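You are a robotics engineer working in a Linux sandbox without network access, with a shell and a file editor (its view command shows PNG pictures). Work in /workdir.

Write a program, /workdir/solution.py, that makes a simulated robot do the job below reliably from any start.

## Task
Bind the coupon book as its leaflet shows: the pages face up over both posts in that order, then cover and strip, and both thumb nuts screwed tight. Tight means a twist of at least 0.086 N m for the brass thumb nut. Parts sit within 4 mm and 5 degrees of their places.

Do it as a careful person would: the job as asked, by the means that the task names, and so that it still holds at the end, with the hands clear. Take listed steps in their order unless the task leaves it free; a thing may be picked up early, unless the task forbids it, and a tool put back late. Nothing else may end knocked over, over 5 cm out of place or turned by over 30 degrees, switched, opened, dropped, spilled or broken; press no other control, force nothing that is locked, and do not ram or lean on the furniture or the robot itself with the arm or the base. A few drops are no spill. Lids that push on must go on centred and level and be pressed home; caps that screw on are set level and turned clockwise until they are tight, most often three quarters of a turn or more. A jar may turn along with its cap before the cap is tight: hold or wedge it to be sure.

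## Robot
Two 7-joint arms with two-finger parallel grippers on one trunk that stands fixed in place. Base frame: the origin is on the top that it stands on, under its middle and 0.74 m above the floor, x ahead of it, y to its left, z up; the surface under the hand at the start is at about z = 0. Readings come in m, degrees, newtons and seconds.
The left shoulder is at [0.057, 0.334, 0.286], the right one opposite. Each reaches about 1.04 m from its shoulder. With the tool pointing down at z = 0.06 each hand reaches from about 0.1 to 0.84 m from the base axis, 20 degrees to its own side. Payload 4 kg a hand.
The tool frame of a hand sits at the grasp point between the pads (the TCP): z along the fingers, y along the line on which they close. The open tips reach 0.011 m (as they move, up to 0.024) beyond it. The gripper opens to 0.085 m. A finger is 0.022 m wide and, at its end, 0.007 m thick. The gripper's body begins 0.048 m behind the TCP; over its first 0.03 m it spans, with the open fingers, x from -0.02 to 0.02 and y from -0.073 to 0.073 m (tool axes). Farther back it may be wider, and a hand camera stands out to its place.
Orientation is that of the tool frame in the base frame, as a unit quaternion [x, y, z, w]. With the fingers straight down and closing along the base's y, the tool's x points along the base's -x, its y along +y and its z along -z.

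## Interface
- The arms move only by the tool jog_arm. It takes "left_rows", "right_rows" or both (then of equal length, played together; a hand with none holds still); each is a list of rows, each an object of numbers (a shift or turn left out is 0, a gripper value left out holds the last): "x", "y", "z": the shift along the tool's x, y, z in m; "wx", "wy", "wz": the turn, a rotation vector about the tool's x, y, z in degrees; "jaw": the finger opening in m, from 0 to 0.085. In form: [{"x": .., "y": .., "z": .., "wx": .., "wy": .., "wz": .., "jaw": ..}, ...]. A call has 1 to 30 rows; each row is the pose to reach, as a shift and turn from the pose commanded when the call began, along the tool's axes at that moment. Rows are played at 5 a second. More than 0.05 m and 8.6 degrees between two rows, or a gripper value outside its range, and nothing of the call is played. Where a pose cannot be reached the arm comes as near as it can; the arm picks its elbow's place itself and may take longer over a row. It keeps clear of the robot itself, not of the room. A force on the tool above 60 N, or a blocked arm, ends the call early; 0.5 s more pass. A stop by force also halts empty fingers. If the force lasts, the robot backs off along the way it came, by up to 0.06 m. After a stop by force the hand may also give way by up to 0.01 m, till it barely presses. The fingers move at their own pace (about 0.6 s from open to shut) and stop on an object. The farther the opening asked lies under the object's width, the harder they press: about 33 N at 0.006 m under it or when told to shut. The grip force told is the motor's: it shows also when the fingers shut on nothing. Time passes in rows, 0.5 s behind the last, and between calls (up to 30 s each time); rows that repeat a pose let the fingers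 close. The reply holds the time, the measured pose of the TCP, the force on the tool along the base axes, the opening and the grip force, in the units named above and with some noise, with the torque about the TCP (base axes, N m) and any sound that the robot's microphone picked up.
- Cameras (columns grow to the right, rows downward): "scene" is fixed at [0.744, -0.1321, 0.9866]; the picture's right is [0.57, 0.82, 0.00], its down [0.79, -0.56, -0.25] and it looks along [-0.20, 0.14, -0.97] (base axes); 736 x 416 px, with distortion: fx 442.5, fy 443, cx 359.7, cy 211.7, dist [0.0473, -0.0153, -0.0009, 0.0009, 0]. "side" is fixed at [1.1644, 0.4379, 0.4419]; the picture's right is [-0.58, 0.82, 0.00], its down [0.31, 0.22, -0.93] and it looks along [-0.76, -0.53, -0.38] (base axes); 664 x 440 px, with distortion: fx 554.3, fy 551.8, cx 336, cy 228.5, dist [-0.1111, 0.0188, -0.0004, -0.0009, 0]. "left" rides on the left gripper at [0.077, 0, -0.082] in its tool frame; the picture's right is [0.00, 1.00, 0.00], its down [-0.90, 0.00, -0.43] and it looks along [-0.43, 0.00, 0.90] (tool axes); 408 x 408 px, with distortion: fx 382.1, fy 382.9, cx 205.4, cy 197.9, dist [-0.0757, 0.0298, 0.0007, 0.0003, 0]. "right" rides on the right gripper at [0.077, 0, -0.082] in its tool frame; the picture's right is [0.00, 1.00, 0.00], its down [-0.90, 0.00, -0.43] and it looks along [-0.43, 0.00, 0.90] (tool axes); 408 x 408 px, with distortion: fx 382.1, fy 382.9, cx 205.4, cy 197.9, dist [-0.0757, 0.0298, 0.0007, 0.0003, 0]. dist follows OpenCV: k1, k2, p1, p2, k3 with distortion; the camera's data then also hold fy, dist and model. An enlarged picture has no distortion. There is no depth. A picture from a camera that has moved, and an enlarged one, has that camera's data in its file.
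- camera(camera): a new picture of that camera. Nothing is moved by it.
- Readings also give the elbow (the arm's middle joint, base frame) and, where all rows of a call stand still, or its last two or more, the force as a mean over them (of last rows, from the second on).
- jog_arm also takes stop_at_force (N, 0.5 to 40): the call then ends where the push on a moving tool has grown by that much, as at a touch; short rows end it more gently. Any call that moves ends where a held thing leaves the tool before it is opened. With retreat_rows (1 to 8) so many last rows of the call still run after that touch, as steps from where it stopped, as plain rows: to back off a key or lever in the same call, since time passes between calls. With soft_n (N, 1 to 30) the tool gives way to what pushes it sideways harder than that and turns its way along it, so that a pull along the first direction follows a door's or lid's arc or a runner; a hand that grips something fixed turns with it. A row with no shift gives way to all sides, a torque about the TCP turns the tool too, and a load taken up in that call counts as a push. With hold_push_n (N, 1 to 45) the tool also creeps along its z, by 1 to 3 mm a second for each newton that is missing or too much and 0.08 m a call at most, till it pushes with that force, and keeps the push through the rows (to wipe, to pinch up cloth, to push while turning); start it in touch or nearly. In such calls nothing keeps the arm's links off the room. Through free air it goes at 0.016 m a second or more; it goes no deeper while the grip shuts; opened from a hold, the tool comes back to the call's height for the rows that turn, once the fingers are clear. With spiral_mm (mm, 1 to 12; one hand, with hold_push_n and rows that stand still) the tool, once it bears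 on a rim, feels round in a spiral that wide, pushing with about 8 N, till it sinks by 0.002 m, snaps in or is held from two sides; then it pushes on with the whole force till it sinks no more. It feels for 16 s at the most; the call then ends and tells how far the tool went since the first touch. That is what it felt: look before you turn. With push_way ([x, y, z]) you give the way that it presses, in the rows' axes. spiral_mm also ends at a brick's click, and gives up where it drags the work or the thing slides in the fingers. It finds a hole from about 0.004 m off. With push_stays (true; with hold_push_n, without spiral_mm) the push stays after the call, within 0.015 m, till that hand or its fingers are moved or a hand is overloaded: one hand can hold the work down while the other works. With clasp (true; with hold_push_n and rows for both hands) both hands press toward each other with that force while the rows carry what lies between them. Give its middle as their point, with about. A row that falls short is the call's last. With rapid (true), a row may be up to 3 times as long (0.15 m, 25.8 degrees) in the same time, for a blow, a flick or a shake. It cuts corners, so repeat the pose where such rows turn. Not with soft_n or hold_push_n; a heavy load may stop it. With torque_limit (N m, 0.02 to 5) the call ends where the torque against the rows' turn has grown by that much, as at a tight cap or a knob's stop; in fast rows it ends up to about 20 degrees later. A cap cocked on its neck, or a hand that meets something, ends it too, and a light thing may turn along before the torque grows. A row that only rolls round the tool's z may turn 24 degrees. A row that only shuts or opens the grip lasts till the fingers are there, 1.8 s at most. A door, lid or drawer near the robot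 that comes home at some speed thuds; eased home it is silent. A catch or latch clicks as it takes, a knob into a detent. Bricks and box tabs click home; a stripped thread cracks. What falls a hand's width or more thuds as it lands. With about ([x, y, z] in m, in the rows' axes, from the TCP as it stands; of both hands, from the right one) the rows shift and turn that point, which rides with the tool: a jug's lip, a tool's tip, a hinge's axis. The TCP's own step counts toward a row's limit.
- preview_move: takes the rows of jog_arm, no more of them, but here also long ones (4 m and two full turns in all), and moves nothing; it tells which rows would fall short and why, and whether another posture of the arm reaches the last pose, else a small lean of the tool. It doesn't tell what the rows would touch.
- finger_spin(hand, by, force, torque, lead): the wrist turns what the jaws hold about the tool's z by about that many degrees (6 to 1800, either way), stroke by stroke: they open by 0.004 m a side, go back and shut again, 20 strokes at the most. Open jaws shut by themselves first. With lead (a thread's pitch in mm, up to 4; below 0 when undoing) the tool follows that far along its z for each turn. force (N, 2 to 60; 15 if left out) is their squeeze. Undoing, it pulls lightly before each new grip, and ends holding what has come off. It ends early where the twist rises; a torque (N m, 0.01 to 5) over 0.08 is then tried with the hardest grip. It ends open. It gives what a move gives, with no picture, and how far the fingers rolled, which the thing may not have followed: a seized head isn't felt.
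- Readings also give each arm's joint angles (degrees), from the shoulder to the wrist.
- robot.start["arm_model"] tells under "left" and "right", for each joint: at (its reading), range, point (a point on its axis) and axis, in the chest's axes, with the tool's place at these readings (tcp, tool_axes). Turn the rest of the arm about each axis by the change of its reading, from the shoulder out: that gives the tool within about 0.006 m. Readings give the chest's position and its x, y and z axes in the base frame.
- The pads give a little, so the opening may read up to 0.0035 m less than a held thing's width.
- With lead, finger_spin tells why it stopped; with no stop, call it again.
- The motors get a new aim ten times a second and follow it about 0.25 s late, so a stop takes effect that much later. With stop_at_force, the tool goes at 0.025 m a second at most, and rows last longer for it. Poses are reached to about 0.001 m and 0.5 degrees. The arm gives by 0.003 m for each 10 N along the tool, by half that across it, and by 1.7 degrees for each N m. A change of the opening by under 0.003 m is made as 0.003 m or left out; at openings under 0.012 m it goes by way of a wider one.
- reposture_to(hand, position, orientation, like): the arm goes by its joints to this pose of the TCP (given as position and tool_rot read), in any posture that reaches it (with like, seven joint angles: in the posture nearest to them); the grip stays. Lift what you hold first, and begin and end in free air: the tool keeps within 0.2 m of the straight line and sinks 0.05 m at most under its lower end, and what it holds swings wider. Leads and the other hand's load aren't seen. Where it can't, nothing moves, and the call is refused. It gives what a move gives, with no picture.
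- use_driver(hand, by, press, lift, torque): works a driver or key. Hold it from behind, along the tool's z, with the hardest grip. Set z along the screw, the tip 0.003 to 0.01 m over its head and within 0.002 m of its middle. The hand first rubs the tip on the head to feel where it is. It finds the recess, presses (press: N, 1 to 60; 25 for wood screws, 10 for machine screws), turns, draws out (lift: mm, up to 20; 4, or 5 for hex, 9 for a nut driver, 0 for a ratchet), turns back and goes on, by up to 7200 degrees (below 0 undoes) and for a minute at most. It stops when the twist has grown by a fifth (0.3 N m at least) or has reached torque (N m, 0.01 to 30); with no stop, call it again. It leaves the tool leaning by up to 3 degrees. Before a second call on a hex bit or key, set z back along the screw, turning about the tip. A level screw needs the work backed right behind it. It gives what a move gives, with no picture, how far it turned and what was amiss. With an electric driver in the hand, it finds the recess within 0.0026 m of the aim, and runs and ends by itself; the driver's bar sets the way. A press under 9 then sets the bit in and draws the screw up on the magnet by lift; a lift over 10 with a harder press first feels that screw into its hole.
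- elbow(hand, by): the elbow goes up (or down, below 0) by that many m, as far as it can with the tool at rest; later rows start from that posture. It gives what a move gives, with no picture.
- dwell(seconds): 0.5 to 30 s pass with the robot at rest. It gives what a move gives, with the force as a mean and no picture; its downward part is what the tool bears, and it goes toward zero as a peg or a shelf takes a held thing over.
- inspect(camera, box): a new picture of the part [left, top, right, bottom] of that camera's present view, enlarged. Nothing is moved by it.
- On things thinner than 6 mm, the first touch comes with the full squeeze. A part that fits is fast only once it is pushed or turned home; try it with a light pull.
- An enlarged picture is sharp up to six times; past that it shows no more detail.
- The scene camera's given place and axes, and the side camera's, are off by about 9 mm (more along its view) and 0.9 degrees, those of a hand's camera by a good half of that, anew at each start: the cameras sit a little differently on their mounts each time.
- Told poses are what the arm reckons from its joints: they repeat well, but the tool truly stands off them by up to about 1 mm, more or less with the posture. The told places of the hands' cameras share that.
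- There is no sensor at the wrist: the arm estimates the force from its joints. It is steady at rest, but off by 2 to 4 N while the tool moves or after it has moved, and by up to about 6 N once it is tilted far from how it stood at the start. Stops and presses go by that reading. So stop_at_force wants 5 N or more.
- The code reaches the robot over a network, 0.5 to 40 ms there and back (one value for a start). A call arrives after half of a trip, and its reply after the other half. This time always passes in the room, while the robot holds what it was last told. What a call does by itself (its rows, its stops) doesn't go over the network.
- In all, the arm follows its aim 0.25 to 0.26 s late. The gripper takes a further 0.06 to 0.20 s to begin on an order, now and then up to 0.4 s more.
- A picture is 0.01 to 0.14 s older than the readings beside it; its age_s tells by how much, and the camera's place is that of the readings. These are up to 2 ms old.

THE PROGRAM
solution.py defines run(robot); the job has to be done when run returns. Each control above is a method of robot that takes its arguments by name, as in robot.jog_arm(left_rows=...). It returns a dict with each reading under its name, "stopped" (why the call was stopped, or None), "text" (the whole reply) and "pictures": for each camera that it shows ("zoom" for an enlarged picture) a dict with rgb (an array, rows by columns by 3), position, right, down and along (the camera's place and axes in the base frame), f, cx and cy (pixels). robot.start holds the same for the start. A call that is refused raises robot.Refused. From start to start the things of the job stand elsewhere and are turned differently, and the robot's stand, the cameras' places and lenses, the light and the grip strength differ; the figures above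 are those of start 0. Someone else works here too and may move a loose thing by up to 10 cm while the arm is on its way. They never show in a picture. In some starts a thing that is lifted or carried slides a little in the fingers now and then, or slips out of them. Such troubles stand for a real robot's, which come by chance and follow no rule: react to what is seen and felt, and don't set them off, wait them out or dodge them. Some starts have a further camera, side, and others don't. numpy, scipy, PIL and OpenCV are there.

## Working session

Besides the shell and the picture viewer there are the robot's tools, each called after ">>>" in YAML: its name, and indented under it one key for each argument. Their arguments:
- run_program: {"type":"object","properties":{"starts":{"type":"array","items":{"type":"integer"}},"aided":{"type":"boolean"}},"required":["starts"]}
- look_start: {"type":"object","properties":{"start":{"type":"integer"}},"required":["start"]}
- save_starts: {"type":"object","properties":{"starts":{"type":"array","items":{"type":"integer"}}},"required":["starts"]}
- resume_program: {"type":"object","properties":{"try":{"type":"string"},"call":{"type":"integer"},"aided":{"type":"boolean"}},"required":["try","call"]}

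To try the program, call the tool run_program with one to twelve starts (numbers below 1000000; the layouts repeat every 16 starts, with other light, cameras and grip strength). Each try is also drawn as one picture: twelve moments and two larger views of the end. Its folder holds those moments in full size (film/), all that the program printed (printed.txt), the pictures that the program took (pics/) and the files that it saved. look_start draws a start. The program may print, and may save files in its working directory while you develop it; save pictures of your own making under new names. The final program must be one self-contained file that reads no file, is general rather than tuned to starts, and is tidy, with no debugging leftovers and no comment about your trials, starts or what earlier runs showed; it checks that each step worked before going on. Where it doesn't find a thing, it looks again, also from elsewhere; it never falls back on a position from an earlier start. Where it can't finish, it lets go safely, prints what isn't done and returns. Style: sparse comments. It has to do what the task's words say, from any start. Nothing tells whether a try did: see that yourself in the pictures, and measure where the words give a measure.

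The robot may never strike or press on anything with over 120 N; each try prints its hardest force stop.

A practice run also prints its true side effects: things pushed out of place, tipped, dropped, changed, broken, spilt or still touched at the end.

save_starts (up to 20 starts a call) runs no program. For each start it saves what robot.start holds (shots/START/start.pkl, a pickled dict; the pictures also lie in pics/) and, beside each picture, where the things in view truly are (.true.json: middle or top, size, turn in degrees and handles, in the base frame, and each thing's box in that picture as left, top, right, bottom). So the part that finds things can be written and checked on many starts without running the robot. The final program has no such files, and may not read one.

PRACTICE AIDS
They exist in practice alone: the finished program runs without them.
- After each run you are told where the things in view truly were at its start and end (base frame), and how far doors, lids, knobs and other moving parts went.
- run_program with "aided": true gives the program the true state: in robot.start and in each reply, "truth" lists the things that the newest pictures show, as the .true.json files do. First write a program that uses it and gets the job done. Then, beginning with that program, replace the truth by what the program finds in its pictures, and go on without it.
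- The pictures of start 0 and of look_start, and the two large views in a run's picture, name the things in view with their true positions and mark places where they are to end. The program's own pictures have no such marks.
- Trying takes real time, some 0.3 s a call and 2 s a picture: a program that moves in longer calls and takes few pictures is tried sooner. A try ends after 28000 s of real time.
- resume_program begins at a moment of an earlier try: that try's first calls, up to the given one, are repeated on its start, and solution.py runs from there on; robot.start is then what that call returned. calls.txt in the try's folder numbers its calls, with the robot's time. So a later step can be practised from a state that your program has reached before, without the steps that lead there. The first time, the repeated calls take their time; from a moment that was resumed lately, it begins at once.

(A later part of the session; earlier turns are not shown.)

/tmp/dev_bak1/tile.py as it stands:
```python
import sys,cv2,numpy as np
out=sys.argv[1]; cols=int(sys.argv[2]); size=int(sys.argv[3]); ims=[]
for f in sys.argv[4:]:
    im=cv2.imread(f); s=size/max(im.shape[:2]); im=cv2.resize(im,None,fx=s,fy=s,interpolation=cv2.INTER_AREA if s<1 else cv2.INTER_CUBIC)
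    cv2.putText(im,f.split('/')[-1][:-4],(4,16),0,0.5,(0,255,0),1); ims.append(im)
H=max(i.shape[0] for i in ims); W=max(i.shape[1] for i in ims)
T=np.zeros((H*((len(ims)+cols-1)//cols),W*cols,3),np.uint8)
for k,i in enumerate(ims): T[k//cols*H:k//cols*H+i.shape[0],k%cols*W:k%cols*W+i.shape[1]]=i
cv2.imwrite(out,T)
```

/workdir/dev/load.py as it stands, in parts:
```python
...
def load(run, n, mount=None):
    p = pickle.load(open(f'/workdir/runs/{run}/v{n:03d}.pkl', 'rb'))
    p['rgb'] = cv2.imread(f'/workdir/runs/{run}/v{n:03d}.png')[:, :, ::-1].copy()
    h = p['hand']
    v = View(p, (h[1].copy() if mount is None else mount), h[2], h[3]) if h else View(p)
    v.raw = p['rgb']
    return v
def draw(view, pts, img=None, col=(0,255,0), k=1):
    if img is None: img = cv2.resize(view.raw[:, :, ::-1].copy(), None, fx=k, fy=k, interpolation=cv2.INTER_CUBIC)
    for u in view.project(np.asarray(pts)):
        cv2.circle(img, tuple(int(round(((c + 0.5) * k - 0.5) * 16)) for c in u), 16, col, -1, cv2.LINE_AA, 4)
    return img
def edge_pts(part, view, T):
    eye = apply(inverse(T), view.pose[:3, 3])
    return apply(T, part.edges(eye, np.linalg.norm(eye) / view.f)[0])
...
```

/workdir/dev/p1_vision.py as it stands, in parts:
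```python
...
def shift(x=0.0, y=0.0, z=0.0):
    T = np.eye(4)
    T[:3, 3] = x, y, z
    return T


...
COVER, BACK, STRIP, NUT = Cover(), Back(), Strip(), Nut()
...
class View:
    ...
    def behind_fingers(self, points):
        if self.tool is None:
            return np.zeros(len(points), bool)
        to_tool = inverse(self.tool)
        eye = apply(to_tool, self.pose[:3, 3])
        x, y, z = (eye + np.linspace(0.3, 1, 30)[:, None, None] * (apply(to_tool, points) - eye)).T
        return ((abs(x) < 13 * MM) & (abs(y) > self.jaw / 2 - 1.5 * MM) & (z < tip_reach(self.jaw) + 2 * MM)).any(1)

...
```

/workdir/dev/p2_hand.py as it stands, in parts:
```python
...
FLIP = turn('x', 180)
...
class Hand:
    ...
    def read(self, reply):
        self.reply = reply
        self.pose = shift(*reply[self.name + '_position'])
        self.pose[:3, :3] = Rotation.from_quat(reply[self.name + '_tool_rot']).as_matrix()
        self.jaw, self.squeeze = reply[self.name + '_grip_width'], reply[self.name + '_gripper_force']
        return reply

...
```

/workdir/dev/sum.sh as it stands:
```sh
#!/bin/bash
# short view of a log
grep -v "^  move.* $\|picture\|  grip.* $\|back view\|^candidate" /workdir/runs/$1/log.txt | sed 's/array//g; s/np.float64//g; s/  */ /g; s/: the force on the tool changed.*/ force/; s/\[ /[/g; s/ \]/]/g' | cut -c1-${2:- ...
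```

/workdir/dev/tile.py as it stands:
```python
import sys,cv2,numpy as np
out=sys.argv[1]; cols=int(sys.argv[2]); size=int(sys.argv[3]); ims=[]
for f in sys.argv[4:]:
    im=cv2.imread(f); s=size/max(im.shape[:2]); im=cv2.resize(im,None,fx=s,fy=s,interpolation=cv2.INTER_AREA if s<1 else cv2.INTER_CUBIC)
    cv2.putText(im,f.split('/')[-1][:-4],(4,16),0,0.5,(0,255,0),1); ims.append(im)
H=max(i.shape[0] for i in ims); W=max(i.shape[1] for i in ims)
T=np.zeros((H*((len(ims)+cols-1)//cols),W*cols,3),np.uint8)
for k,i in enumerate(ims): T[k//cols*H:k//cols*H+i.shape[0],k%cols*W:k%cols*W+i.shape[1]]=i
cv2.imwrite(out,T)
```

```bash
cd /workdir; dev/sum.sh 013_start0 | sed -n '/small strip/,$p'; echo ======; dev/sum.sh 013_start3 | sed -n '/small strip/,$p' | head -90
```

```text
small strip [((0.91), ([553.66, -109.86])), ((0.41), ([572.41, -158.61])), ((0.41), ([597.41, -133.61]))]
fit strip [551.92 -107.77 9.92] [552.71 -108.97 12.9] 114.959 0.521 [0.93 0.39 0.93 0.22 0.41 0.16 0.34 0.17 0.47 0.21 0.29 0.35]
grasp strip [552.55 -108.98 30.57] -155.04 0.521 room 7.206 roll 0.537 of 10
still there [-0.4 -0.16 0.41] 0.948
held strip (([-0.55, -0.19, 17.3]), ([0.75, -0.47, 179.85])) 0.909 (0, 0, 0) was [-0.36 0. 17.6]
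posts [0.27 -0.94 -0.46 0.22 -0.94 -0.46] 0.723 (0, -1.5)
held strip (([-0.24, 0.05, 16.8]), ([1.69, 0.15, 179.58])) 0.614 (9, -3, 12) was [-0.55 -0.19 17.3]
sunk 14.458 drop 15.043 holes [-0.25 1.08]
seated strip [0.6 -1.02 -0.65 0.44 -1.02 -0.22] 0.217 1.789 [0.69 0.68 0.21] True
small nut [((0.73), ([532.41, -13.61])), ((0.45), ([488.66, -66.11])), ((0.26), ([496.16, -14.86]))]
fit nut [532.83 -14.47 12.65] [532.76 -12.71 15.46] 90.521 3.848 [0.84 0.58 0.35 0.34 0.52 0.47 0.49]
shade top [1.041077971458435, 1.056559443473816]
grasp nut [532.76 -12.71 37.32] -44.919 0.0 room 5.323 roll 101.049 of 18
still there [0.5 -0.97 0.2] 0.829
held nut (([-0.43, 0.19, 21.4]), ([2.24, -4.23, -45.57])) 0.828 (0, 0, 0) was [0.55 0. 21.04]
posts [0.1 -1.08 0.24 0.09 -1.08 0.26] 0.742 (0, 0)
held nut (([0.06, 0.05, 21.22]), ([1.93, -4.16, -45.56])) 0.972 (0, 0, 0) was [-0.43 0.19 21.4]
sunk 3.784 drop 7.743 holes [-0.69 0.76]
strip under nut [-0.18 1.5 -0.27] 0.784
nut on post 0 [-0.39 0.03 5.55] 0.394 [0.79 0.8 0.8 0.81]
spin 720 0.12 720.0 None [424.3 97.7 64.7] 0.413 [28.8, 55.3, -40.9, 79.1, -141.2, -59.6, -77.9] 578.0
spin 720 0.12 720.0 None [422.9 97.8 64.8] 0.834 [28.3, 55.8, -41.5, 78.2, -142.0, -60.5, -76.4] 632.0
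spin 720 0.12 691.0 the twist at the wrist rose to the torque asked for [423. 99.3 65.3] 0.512 [26.5, 58.2, -47.9, 77.9, -135.1, -64.0, -56.6] 693.5
spin 60 0.16 17.0 the twist at the wrist rose to the torque asked for [422.5 97.8 65.5] 0.413 [18.2, 73.9, -79.0, 78.8, -107.7, -82.7, 62.5] 711.0
strip under nut [-0.19 0.44 -0.32] 0.817
nut on post 0 [-0.06 0.02 0.38] 0.693 [0.8 0.79 0.79 0.36]
small nut [((0.84), ([487.41, -71.11])), ((0.22), ([477.41, -26.11]))]
fit nut [486.82 -71.66 14.07] [487.3 -70.57 15.42] 90.755 3.257 [0.82 0.56 0.36 0.33 0.56 0.51 0.5]
shade top [1.0170297622680664, 1.0000113248825073]
grasp nut [487.3 -70.57 37.27] -134.919 0.0 room 7.472 roll 13.606 of 105
still there [0.06 -0.37 0.02] 0.883
held nut (([-0.3 , -0.29, 22.11]), ([-2.84, -3.16, -135.56])) 0.925 (0, 0, 0) was [0.5 0. 21.28]
posts [-0.61 -0.14 -0.16 -0.42 -0.14 -0.15] 0.518 (0, -1.5)
held nut (([0.29, -0.31, 21.41]), ([-2.49, -2.9 , -135.57])) 0.894 (0, 0, 0) was [-0.3 -0.29 22.11]
sunk 3.816 drop 7.349 holes [-0.35 0.37]
strip under nut [-0.18 0.34 -0.15] 0.669
nut on post 1 [-0.03 0.34 5.53] 0.737 [0.22 0.86 0.86 0.88]
spin 720 0.12 720.0 None [397. 71.9 64.1] 0.362 [28.0, 51.7, -39.8, 87.2, -142.0, -55.5, -79.5] 830.9
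spin 720 0.12 720.0 None [396.8 71.3 64.3] 0.472 [27.6, 51.9, -40.5, 87.1, -141.7, -56.0, -79.9] 884.4
spin 720 0.12 720.0 None [396.7 71.8 64.5] 0.413 [26.9, 51.9, -41.1, 87.5, -141.5, -55.4, -79.1] 937.7
spin 720 0.12 12.0 the twist at the wrist rose to the torque asked for [396.1 70.8 66.1] 0.344 [14.9, 74.8, -83.2, 87.5, -105.3, -84.1, 55.3] 954.5
spin 60 0.16 22.0 the twist at the wrist rose to the torque asked for [396.6 71.4 65.4] 0.115 [14.9, 74.3, -82.3, 87.3, -106.0, -83.2, 46.6] 969.7
strip under nut [0.35 0.33 -0.25] 0.705
nut on post 1 [0.17 0.16 0.33] 0.543 [0.86 0.86 0.86 0.35]
spin 90 0.12 16.0 the twist at the wrist rose to the torque asked for [422.9 98.2 64.9] 0.458 [17.8, 75.5, -81.5, 78.7, -105.8, -84.4, 66.9] 1001.7
======
small strip [((0.96), ([583.61, 82.68])), ((0.36), ([554.86, 92.68])), ((0.33), ([613.61, 76.43]))]
fit strip [583.61 82.68 14.] [582.81 82.95 13.16] 164.726 0.351 [0.88 0.88 0.88 0.49 0.39 0.2 0.47 0.15 0.31 0.2 0.88 0.38]
grasp strip [582.82 82.84 30.83] 74.725 0.351 room 7.52 roll 79.743 of 10
still there [0.03 -0.28 -0.4] 0.916
held strip (([-0.36, 0.18, 17.85]), ([-0.46, -0.36, -0.34])) 0.838 (0, 0, 0) was [0.15 0. 16.94]
posts [0.16 -0.27 -0.02 0.08 -0.27 -0.02] 0.609 (0, -1.5)
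held strip (([8.95, 0.03, 15.02]), ([-0.62, -15.68, -0.02])) 0.529 (9, -3, 12) was [-0.36 0.18 17.85]
sunk 12.921 drop 15.483 holes [-9.15 0.01]
held strip (([0.24, -0.01, 17.61]), ([-0.15, -0.31, -0.19])) 0.793 (-9, 0, 12) was [8.95 0.03 15.02]
held strip (([0.58, 0.27, 17.32]), ([-0.43, -0.22, -0.32])) 0.863 (0, 0, 0) was [0.24 -0.01 17.61]
posts [0.84 -0.43 -0.07 0.86 -0.43 -0.1] 0.647 (0, -1.5)
held strip (([1.54, -0. , 15.41]), ([-0.28, 1.06, -0.18])) 0.636 (9, -3, 12) was [0.58 0.27 17.32]
sunk 12.497 drop 15.413 holes [-1.54 -0.01]
seated strip [0.5 -0.61 -0.85 0.23 -0.61 -1.14] 0.399 2.109 [0.7 0.37 0.36] True
small nut [((0.81), ([557.51, 165.18])), ((0.18), ([593.76, 213.93]))]
fit nut [556.78 164.61 16.18] [556.78 164.97 15.59] 90.349 1.507 [0.83 0.39 0.53 0.38 0.33 0.37 0.53]
shade top [1.118574619293213, 1.4660133123397827]
grasp nut [556.78 164.97 37.44] 150.21 0.0 room 9.585 roll 11.104 of 105
still there [0.24 0.01 -0.54] 0.889
held nut (([-1.53, 0.27, 24.68]), ([-2.05, -0.69, 150.09])) 0.794 (0, 3, 0) was [0.21 0. 21.51]
held nut (([-2.32, 0.19, 25.29]), ([-2.64, -0.58, 150.08])) 0.944 (0, 0, 0) was [-1.53 0.27 24.68]
posts [0.34 -0.25 0.75 0.35 -0.25 0.78] 0.712 (0, -1.5)
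held nut (([1.57, 0.35, 21.39]), ([-2.35, -0.4 , 150.09])) 0.926 (4, -3, 0) was [-2.32 0.19 25.29]
sunk 1.178 drop 8.254 holes [-2.15 -0.36]
held nut (([-1.98, -0.02, 25.69]), ([-3.16, -0.18, 150.08])) 0.938 (-4, 3, 0) was [1.57 0.35 21.39]
held nut (([-2.48, 0.17, 26.12]), ([-3.4 , 0.01, 150.07])) 0.972 (0, 0, 0) was [-1.98 -0.02 25.69]
posts [0.46 -0.36 0.54 0.49 -0.36 0.56] 0.737 (0, 0)
held nut (([-2.81, 0.19, 26.34]), ([-3.49, -0.44, 150.07])) 0.722 (0, 0, 0) was [-2.48 0.17 26.12]
sunk 5.267 drop 8.039 holes [1.13 -0.44]
strip under nut [-0.46 0.65 -0.75] 0.749
nut on post 0 [-0.46 -0.31 5.05] 0.306 [0.71 0.73 0.74 0.75]
spin 720 0.12 720.0 None [379.7 118.3 64.6] 0.413 [-7.1, 52.5, -65.1, 115.5, -119.7, -55.9, 93.5] 599.7
spin 720 0.12 720.0 None [379.8 119.4 64.1] 0.229 [-6.8, 51.2, -63.3, 115.8, -120.9, -54.0, 94.5] 652.4
spin 720 0.12 693.0 the twist at the wrist rose to the torque asked for [379.7 118.3 64.9] 0.115 [-2.0, 45.0, -53.3, 115.9, -128.9, -46.5, 54.8] 713.0
spin 60 0.16 2.0 the twist at the wrist rose to the torque asked for [380.5 119.1 65.3] 0.162 [15.1, 34.7, -25.5, 116.4, -154.1, -34.4, -33.9] 729.0
strip under nut [0.24 0.79 -0.64] 0.758
nut on post 0 [-0.48 -0.07 0.64] 0.116 [0.72 0.72 0.73 0.24]
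small nut [((0.85), ([623.61, 35.18]))]
fit nut [622.89 34.61 16.19] [622.77 34.89 15.61] 89.152 1.269 [0.82 0.4 0.49 0.41 0.34 0.44 0.51]
shade top [1.1371231079101562, 1.3876392841339111]
grasp nut [622.77 34.89 37.47] 135.21 0.0 room 9.612 roll 16.925 of 105
still there [-0.09 0.01 -0.24] 0.867
held nut (([-3.07, 0.28, 27.1]), ([-1.19, 0.08, 136.44])) 0.952 (-4, 3, 0) was [0.35 0. 22.79]
held nut (([-2.91, 0.05, 27.09]), ([-0.81, -0.19, 136.44])) 0.943 (0, 0, 0) was [-3.07 0.28 27.1]
posts [-0.34 -0.97 0.84 -0.37 -0.97 0.81] 0.539 (0, -1.5)
held nut (([-2.93, -0. , 27.58]), ([-1.2 , 0.2 , 136.45])) 0.745 (0, 0, 0) was [-2.91 0.05 27.09]
sunk 5.127 drop 8.315 holes [0.3 -0.18]
strip under nut [0.15 1.07 -0.55] 0.772
nut on post 1 [0.22 0.11 8.79] 0.073 [0.02 0.02 0.02 0.11]
small nut [((0.89), ([336.17, 88.91]))]
fit nut [335.57 88.96 13.93] [335.19 89.49 15.59] 91.067 1.181 [0.85 0.38 0.56 0.4 0.32 0.39 0.56]
shade top [1.1571989059448242, 1.0768779516220093]
grasp nut [335.19 89.49 37.45] 135.21 0.0 room 4.18 roll 3.477 of 68
still there [-0.03 0.31 -0.03] 0.863
held nut (([-3.52, 0.04, 26.22]), ([-1.46, -0.05, 134.51])) 0.964 (-4, 3, 0) was [-0.1 0. 21.51]
held nut (([-3.48, 0.18, 26.18]), ([-1.5 , -0.07, 134.5])) 0.973 (0, 0, 0) was [-3.52 0.04 26.22]
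posts [-0.43 -1.15 0.75 -0.28 -1.15 0.72] 0.58 (0, -1.5)
held nut (([0.32, 0.28, 21.86]), ([-1.18, -0.14, 134.51])) 0.943 (4, -3, 0) was [-3.48 0.18 26.18]
sunk 0.575 drop 8.219 holes [-3.67 -0.07]
held nut (([-3.5 , 0.37, 25.96]), ([-1.11, -0. , 134.51])) 0.958 (-4, 3, 0) was [0.32 0.28 21.86]
held nut (([-3.6 , 0.16, 26.01]), ([-0.82, -0.16, 134.51])) 0.979 (0, 0, 0) was [-3.5 0.37 25.96]
posts [-0.12 -0.99 0.93 -0.27 -0.99 0.93] 0.523 (0, -1.5)
held nut (([-3.7 , 0.03, 26.47]), ([-1.06, -0.1 , 134.52])) 0.719 (0, 0, 0) was [-3.6 0.16 26.01]
sunk 5.537 drop 8.425 holes [0.38 -0.1]
strip under nut [0.25 1.07 -0.7] 0.75
nut on post 1 [0.23 0.09 8.89] 0.072 [0.02 0.02 0.02 0.1]
small nut [((0.43), ([328.89, 93.76]))]
fit nut [328.16 95.64 16.2] [328.5 95.33 16.81] 88.175 89.24 [0.47 0.88 0.86 0.6 0.65 0.43 0.86]
shade end [1.0232337713241577]
shade end [1.0232337713241577, 0.21317915618419647]
grasp nut [327.5 95.36 36.66] 178.141 0.0 room -8.063 roll -39.56 of 4
still there [0.13 -0.03 -0.62] 0.916
lay 0.151 [503.13 419.26 32.38] 150.21 40.609
 preview every row is in reach
 move left [503.13 419.26 26.38] miss [16.65 0.28 8.98] [0.11 -0.38 0.04] F [-0.7, -1.0, 3.0] jaw 0.014 18.5 q [-69. 65. -28. 131. -112. 40. 23.] 886.3 stopped in row 1 (
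small nut [((0.74), ([512.47, 414.08])), ((0.24), ([593.72, 331.58]))]
fit nut [512.96 414.75 16.19] [512.19 414.84 14.87] 90.434 1.0 [0.82 0.43 0.52 0.37 0.32 0.44 0.54]
shade top [0.6174235939979553, 0.7319524884223938]
grasp nut [512.19 414.84 36.73] -164.79 0.0 room 8.869 roll -5.14 of 106
still there [0.01 -0.02 -0.17] 0.881
held nut (([-3.29, 0.02, 24.86]), ([1.12, -1.3 , -164.91])) 0.927 (0, 3, 0) was [-0.29 0. 21.63]
held nut (([-3.49, 0.27, 25.12]), ([1.07, -1.12, -164.91])) 0.957 (0, 0, 0) was [-3.29 0.02 24.86]
posts [-0.46 -0.94 0.65 -0.42 -0.94 0.62] 0.553 (0, -1.5)
held nut (([-3.45, -0.11, 25.61]), ([1.26, -1.1 , -164.91])) 0.712 (0, 0, 0) was [-3.49 0.27 25.12]
sunk 4.957 drop 8.119 holes [0.04 -0.71]
strip under nut [0.42 1.07 -0.63] 0.773
nut on post 1 [0.22 0.09 8.84] 0.065 [0.02 0.02 0.02 0.1]
small nut [((0.83), ([337.78, 76.91]))]
fit nut [337.18 75.71 13.92] [336.73 76.89 15.42] 89.892 0.496 [0.81 0.36 0.5 0.38 0.32 0.52 0.54]
shade top [0.39680543541908264, 0.30191266536712646]
```

```bash
cd /workdir; grep -B1 "^held nut\|^held strip" runs/013_start3/log.txt | grep -v "^--" | paste - - | cut -c1-110 | sed 's/array//g' | head -14; dev/sum.sh 013_start15 | sed -n '/small strip/,$p' | head -30
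```

```text
  picture 59	held strip (([-0.36,  0.18, 17.85]), ([-0.46, -0.36, -0.34])) 0.838 (0, 0, 0) was [ 0.1
  picture 60	held strip (([ 8.95,  0.03, 15.02]), ([ -0.62, -15.68,  -0.02])) 0.529 (9, -3, 12) was 
  picture 61	held strip (([ 0.24, -0.01, 17.61]), ([-0.15, -0.31, -0.19])) 0.793 (-9, 0, 12) was [ 8
  picture 62	held strip (([ 0.58,  0.27, 17.32]), ([-0.43, -0.22, -0.32])) 0.863 (0, 0, 0) was [ 0.2
  picture 63	held strip (([ 1.54, -0.  , 15.41]), ([-0.28,  1.06, -0.18])) 0.636 (9, -3, 12) was [ 0
  picture 72	held nut (([-1.53,  0.27, 24.68]), ([ -2.05,  -0.69, 150.09])) 0.794 (0, 3, 0) was [ 0.
  picture 73	held nut (([-2.32,  0.19, 25.29]), ([ -2.64,  -0.58, 150.08])) 0.944 (0, 0, 0) was [-1.
  picture 74	held nut (([ 1.57,  0.35, 21.39]), ([ -2.35,  -0.4 , 150.09])) 0.926 (4, -3, 0) was [-2
  picture 75	held nut (([-1.98, -0.02, 25.69]), ([ -3.16,  -0.18, 150.08])) 0.938 (-4, 3, 0) was [ 1
  picture 76	held nut (([-2.48,  0.17, 26.12]), ([ -3.4 ,   0.01, 150.07])) 0.972 (0, 0, 0) was [-1.
  picture 77	held nut (([-2.81,  0.19, 26.34]), ([ -3.49,  -0.44, 150.07])) 0.722 (0, 0, 0) was [-2.
  picture 87	held nut (([-3.07,  0.28, 27.1 ]), ([ -1.19,   0.08, 136.44])) 0.952 (-4, 3, 0) was [ 0
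  picture 88	held nut (([-2.91,  0.05, 27.09]), ([ -0.81,  -0.19, 136.44])) 0.943 (0, 0, 0) was [-3.
  picture 89	held nut (([-2.93, -0.  , 27.58]), ([ -1.2 ,   0.2 , 136.45])) 0.745 (0, 0, 0) was [-2.
small strip [((0.47), ([291.4 , -134.98])), ((0.43), ([291.4 , -103.73]))]
fit strip [318.17 -133.84 -71.42] [319.88 -133.64 -72.09] 95.09 60.893 [0.14 0.11 0.13 0.16 0.19 0.19 0.13 0.12 0.18 0.14 0.18 0.16]
small strip [((0.47), ([290.51, -111.23])), ((0.44), ([290.51, -79.98]))]
fit strip [316.64 -110.16 -69.82] [319.61 -111.14 -70.77] 96.537 62.716 [0.11 0.11 0.12 0.12 0.17 0.21 0.09 0.08 0.12 0.14 0.15 0.13]
small strip [((0.47), ([290.51, -103.73])), ((0.44), ([290.51, -72.48])), ((0.32), ([290.51, -41.23]))]
fit strip [306.95 -77.64 -38.81] [308.72 -76.35 -37.87] -91.403 120.124 [0.12 0.1 0.1 0.14 0.12 0.13 0.11 0.09 0.11 0.21 0.12 0.13]
small strip [((0.48), ([291.4 , -124.98])), ((0.41), ([291.4 , -93.73]))]
fit strip [315.3 -124.78 -65.67] [315.88 -125.62 -63.72] 85.814 62.994 [0.13 0.1 0.13 0.14 0.19 0.18 0.1 0.07 0.16 0.14 0.15 0.16]
small strip [((0.48), ([291.76, -147.48])), ((0.46), ([290.51, -116.23])), ((0.33), ([290.51, -84.98]))]
fit strip [317.55 -115.07 -71.78] [320.09 -115.88 -71.8] 95.702 60.215 [0.12 0.09 0.12 0.12 0.18 0.18 0.09 0.08 0.13 0.14 0.12 0.13]
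small strip [((0.47), ([290.51, -103.73])), ((0.43), ([290.51, -72.48])), ((0.31), ([290.51, -41.23]))]
fit strip [311.69 -74.27 -56.44] [313.37 -74.34 -55.49] -89.481 119.33 [0.12 0.14 0.14 0.13 0.11 0.25 0.11 0.08 0.14 0.31 0.09 0.13]
small strip []
small strip []
small strip [((0.47), ([665.51, 159.87])), ((0.44), ([643.01, 126.12])), ((0.4), ([643.01, 9.87]))]
fit strip [656.37 117.61 -22.74] [654.67 117.62 -21.83] 90.03 64.875 [0.26 0.24 0.08 0.09 0.32 0.37 0.26 0.12 0.28 0.25 0.06 0.32]
small strip []
small strip [((0.4), ([556.6 , -119.99]))]
small strip [((0.45), ([664.1 , -88.88])), ((0.44), ([642.85, -16.38])), ((0.37), ([664.1 , 47.37]))]
fit strip [657.44 -23.93 -22.91] [656.1 -25.73 -22.78] 92.314 54.182 [0.15 0.17 0.19 0.19 0.15 0.19 0.13 0.18 0.14 0.18 0.17 0.15]
small strip []
small strip []
small strip [((0.47), ([643.17, 164.87])), ((0.46), ([664.42, 288.62])), ((0.42), ([641.92, 196.12]))]
fit strip [644.42 181.12 14.] [643.21 182.37 12.91] 90.362 73.956 [0.05 0.05 0.05 0.04 0.19 0.18 0.18 0.4 0.22 0.21 0.05 0.04]
grasp strip [646.21 182.39 28.58] 0.362 0.0 room -0.587 roll 165.208 of 5
still there [-0.55 -0.14 0.29] 0.11
small strip [((0.58), ([644.46, 156.12])), ((0.51), ([644.46, 124.87])), ((0.5), ([644.46, 187.37]))]
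fit strip [647.26 141.96 9.31] [644.47 141.91 8.71] 90.043 74.511 [0.18 0.03 0.19 0.07 0.2 0.2 0.4 0.4 0.2 0.2 0.19 0.2]
small strip [((0.47), ([291.4 , -123.73])), ((0.42), ([291.4 , -92.48]))]
fit strip [303.03 -99. -30.56] [300.29 -98.62 -28.99] -86.37 28.526 [0.15 0.14 0.16 0.37 0.16 0.3 0.17 0.14 0.15 0.3 0.14 0.28]
```

```bash
cd /workdir; cat > /tmp/t.py <<'E'
exec(open('/workdir/dev/load.py').read())
for n,part,h in ((72,NUT,shift(0.0002,0,0.0215)),(73,NUT,shift(0.0002,0,0.0215)),(74,NUT,shift(0.0002,0,0.0215)),(87,NUT,shift(0.0003,0,0.0215)),(59,STRIP,shift(-0.0003,0,0.0175)),(60,STRIP,shift(-0.0003,0,0.0175))):
    v=load('013_start3',n); T=v.tool@h@FLIP
    p=edge_pts(part,v,T); p=p[~v.behind_fingers(p)]
    cv2.imwrite(f'/tmp/o{n}.png', draw(v,p,k=2))
E
python3 /tmp/t.py; python3 dev/tile.py /tmp/a.png 3 530 /tmp/o{72,73,74,87,59,60}.png
```

```text
(no output)
```

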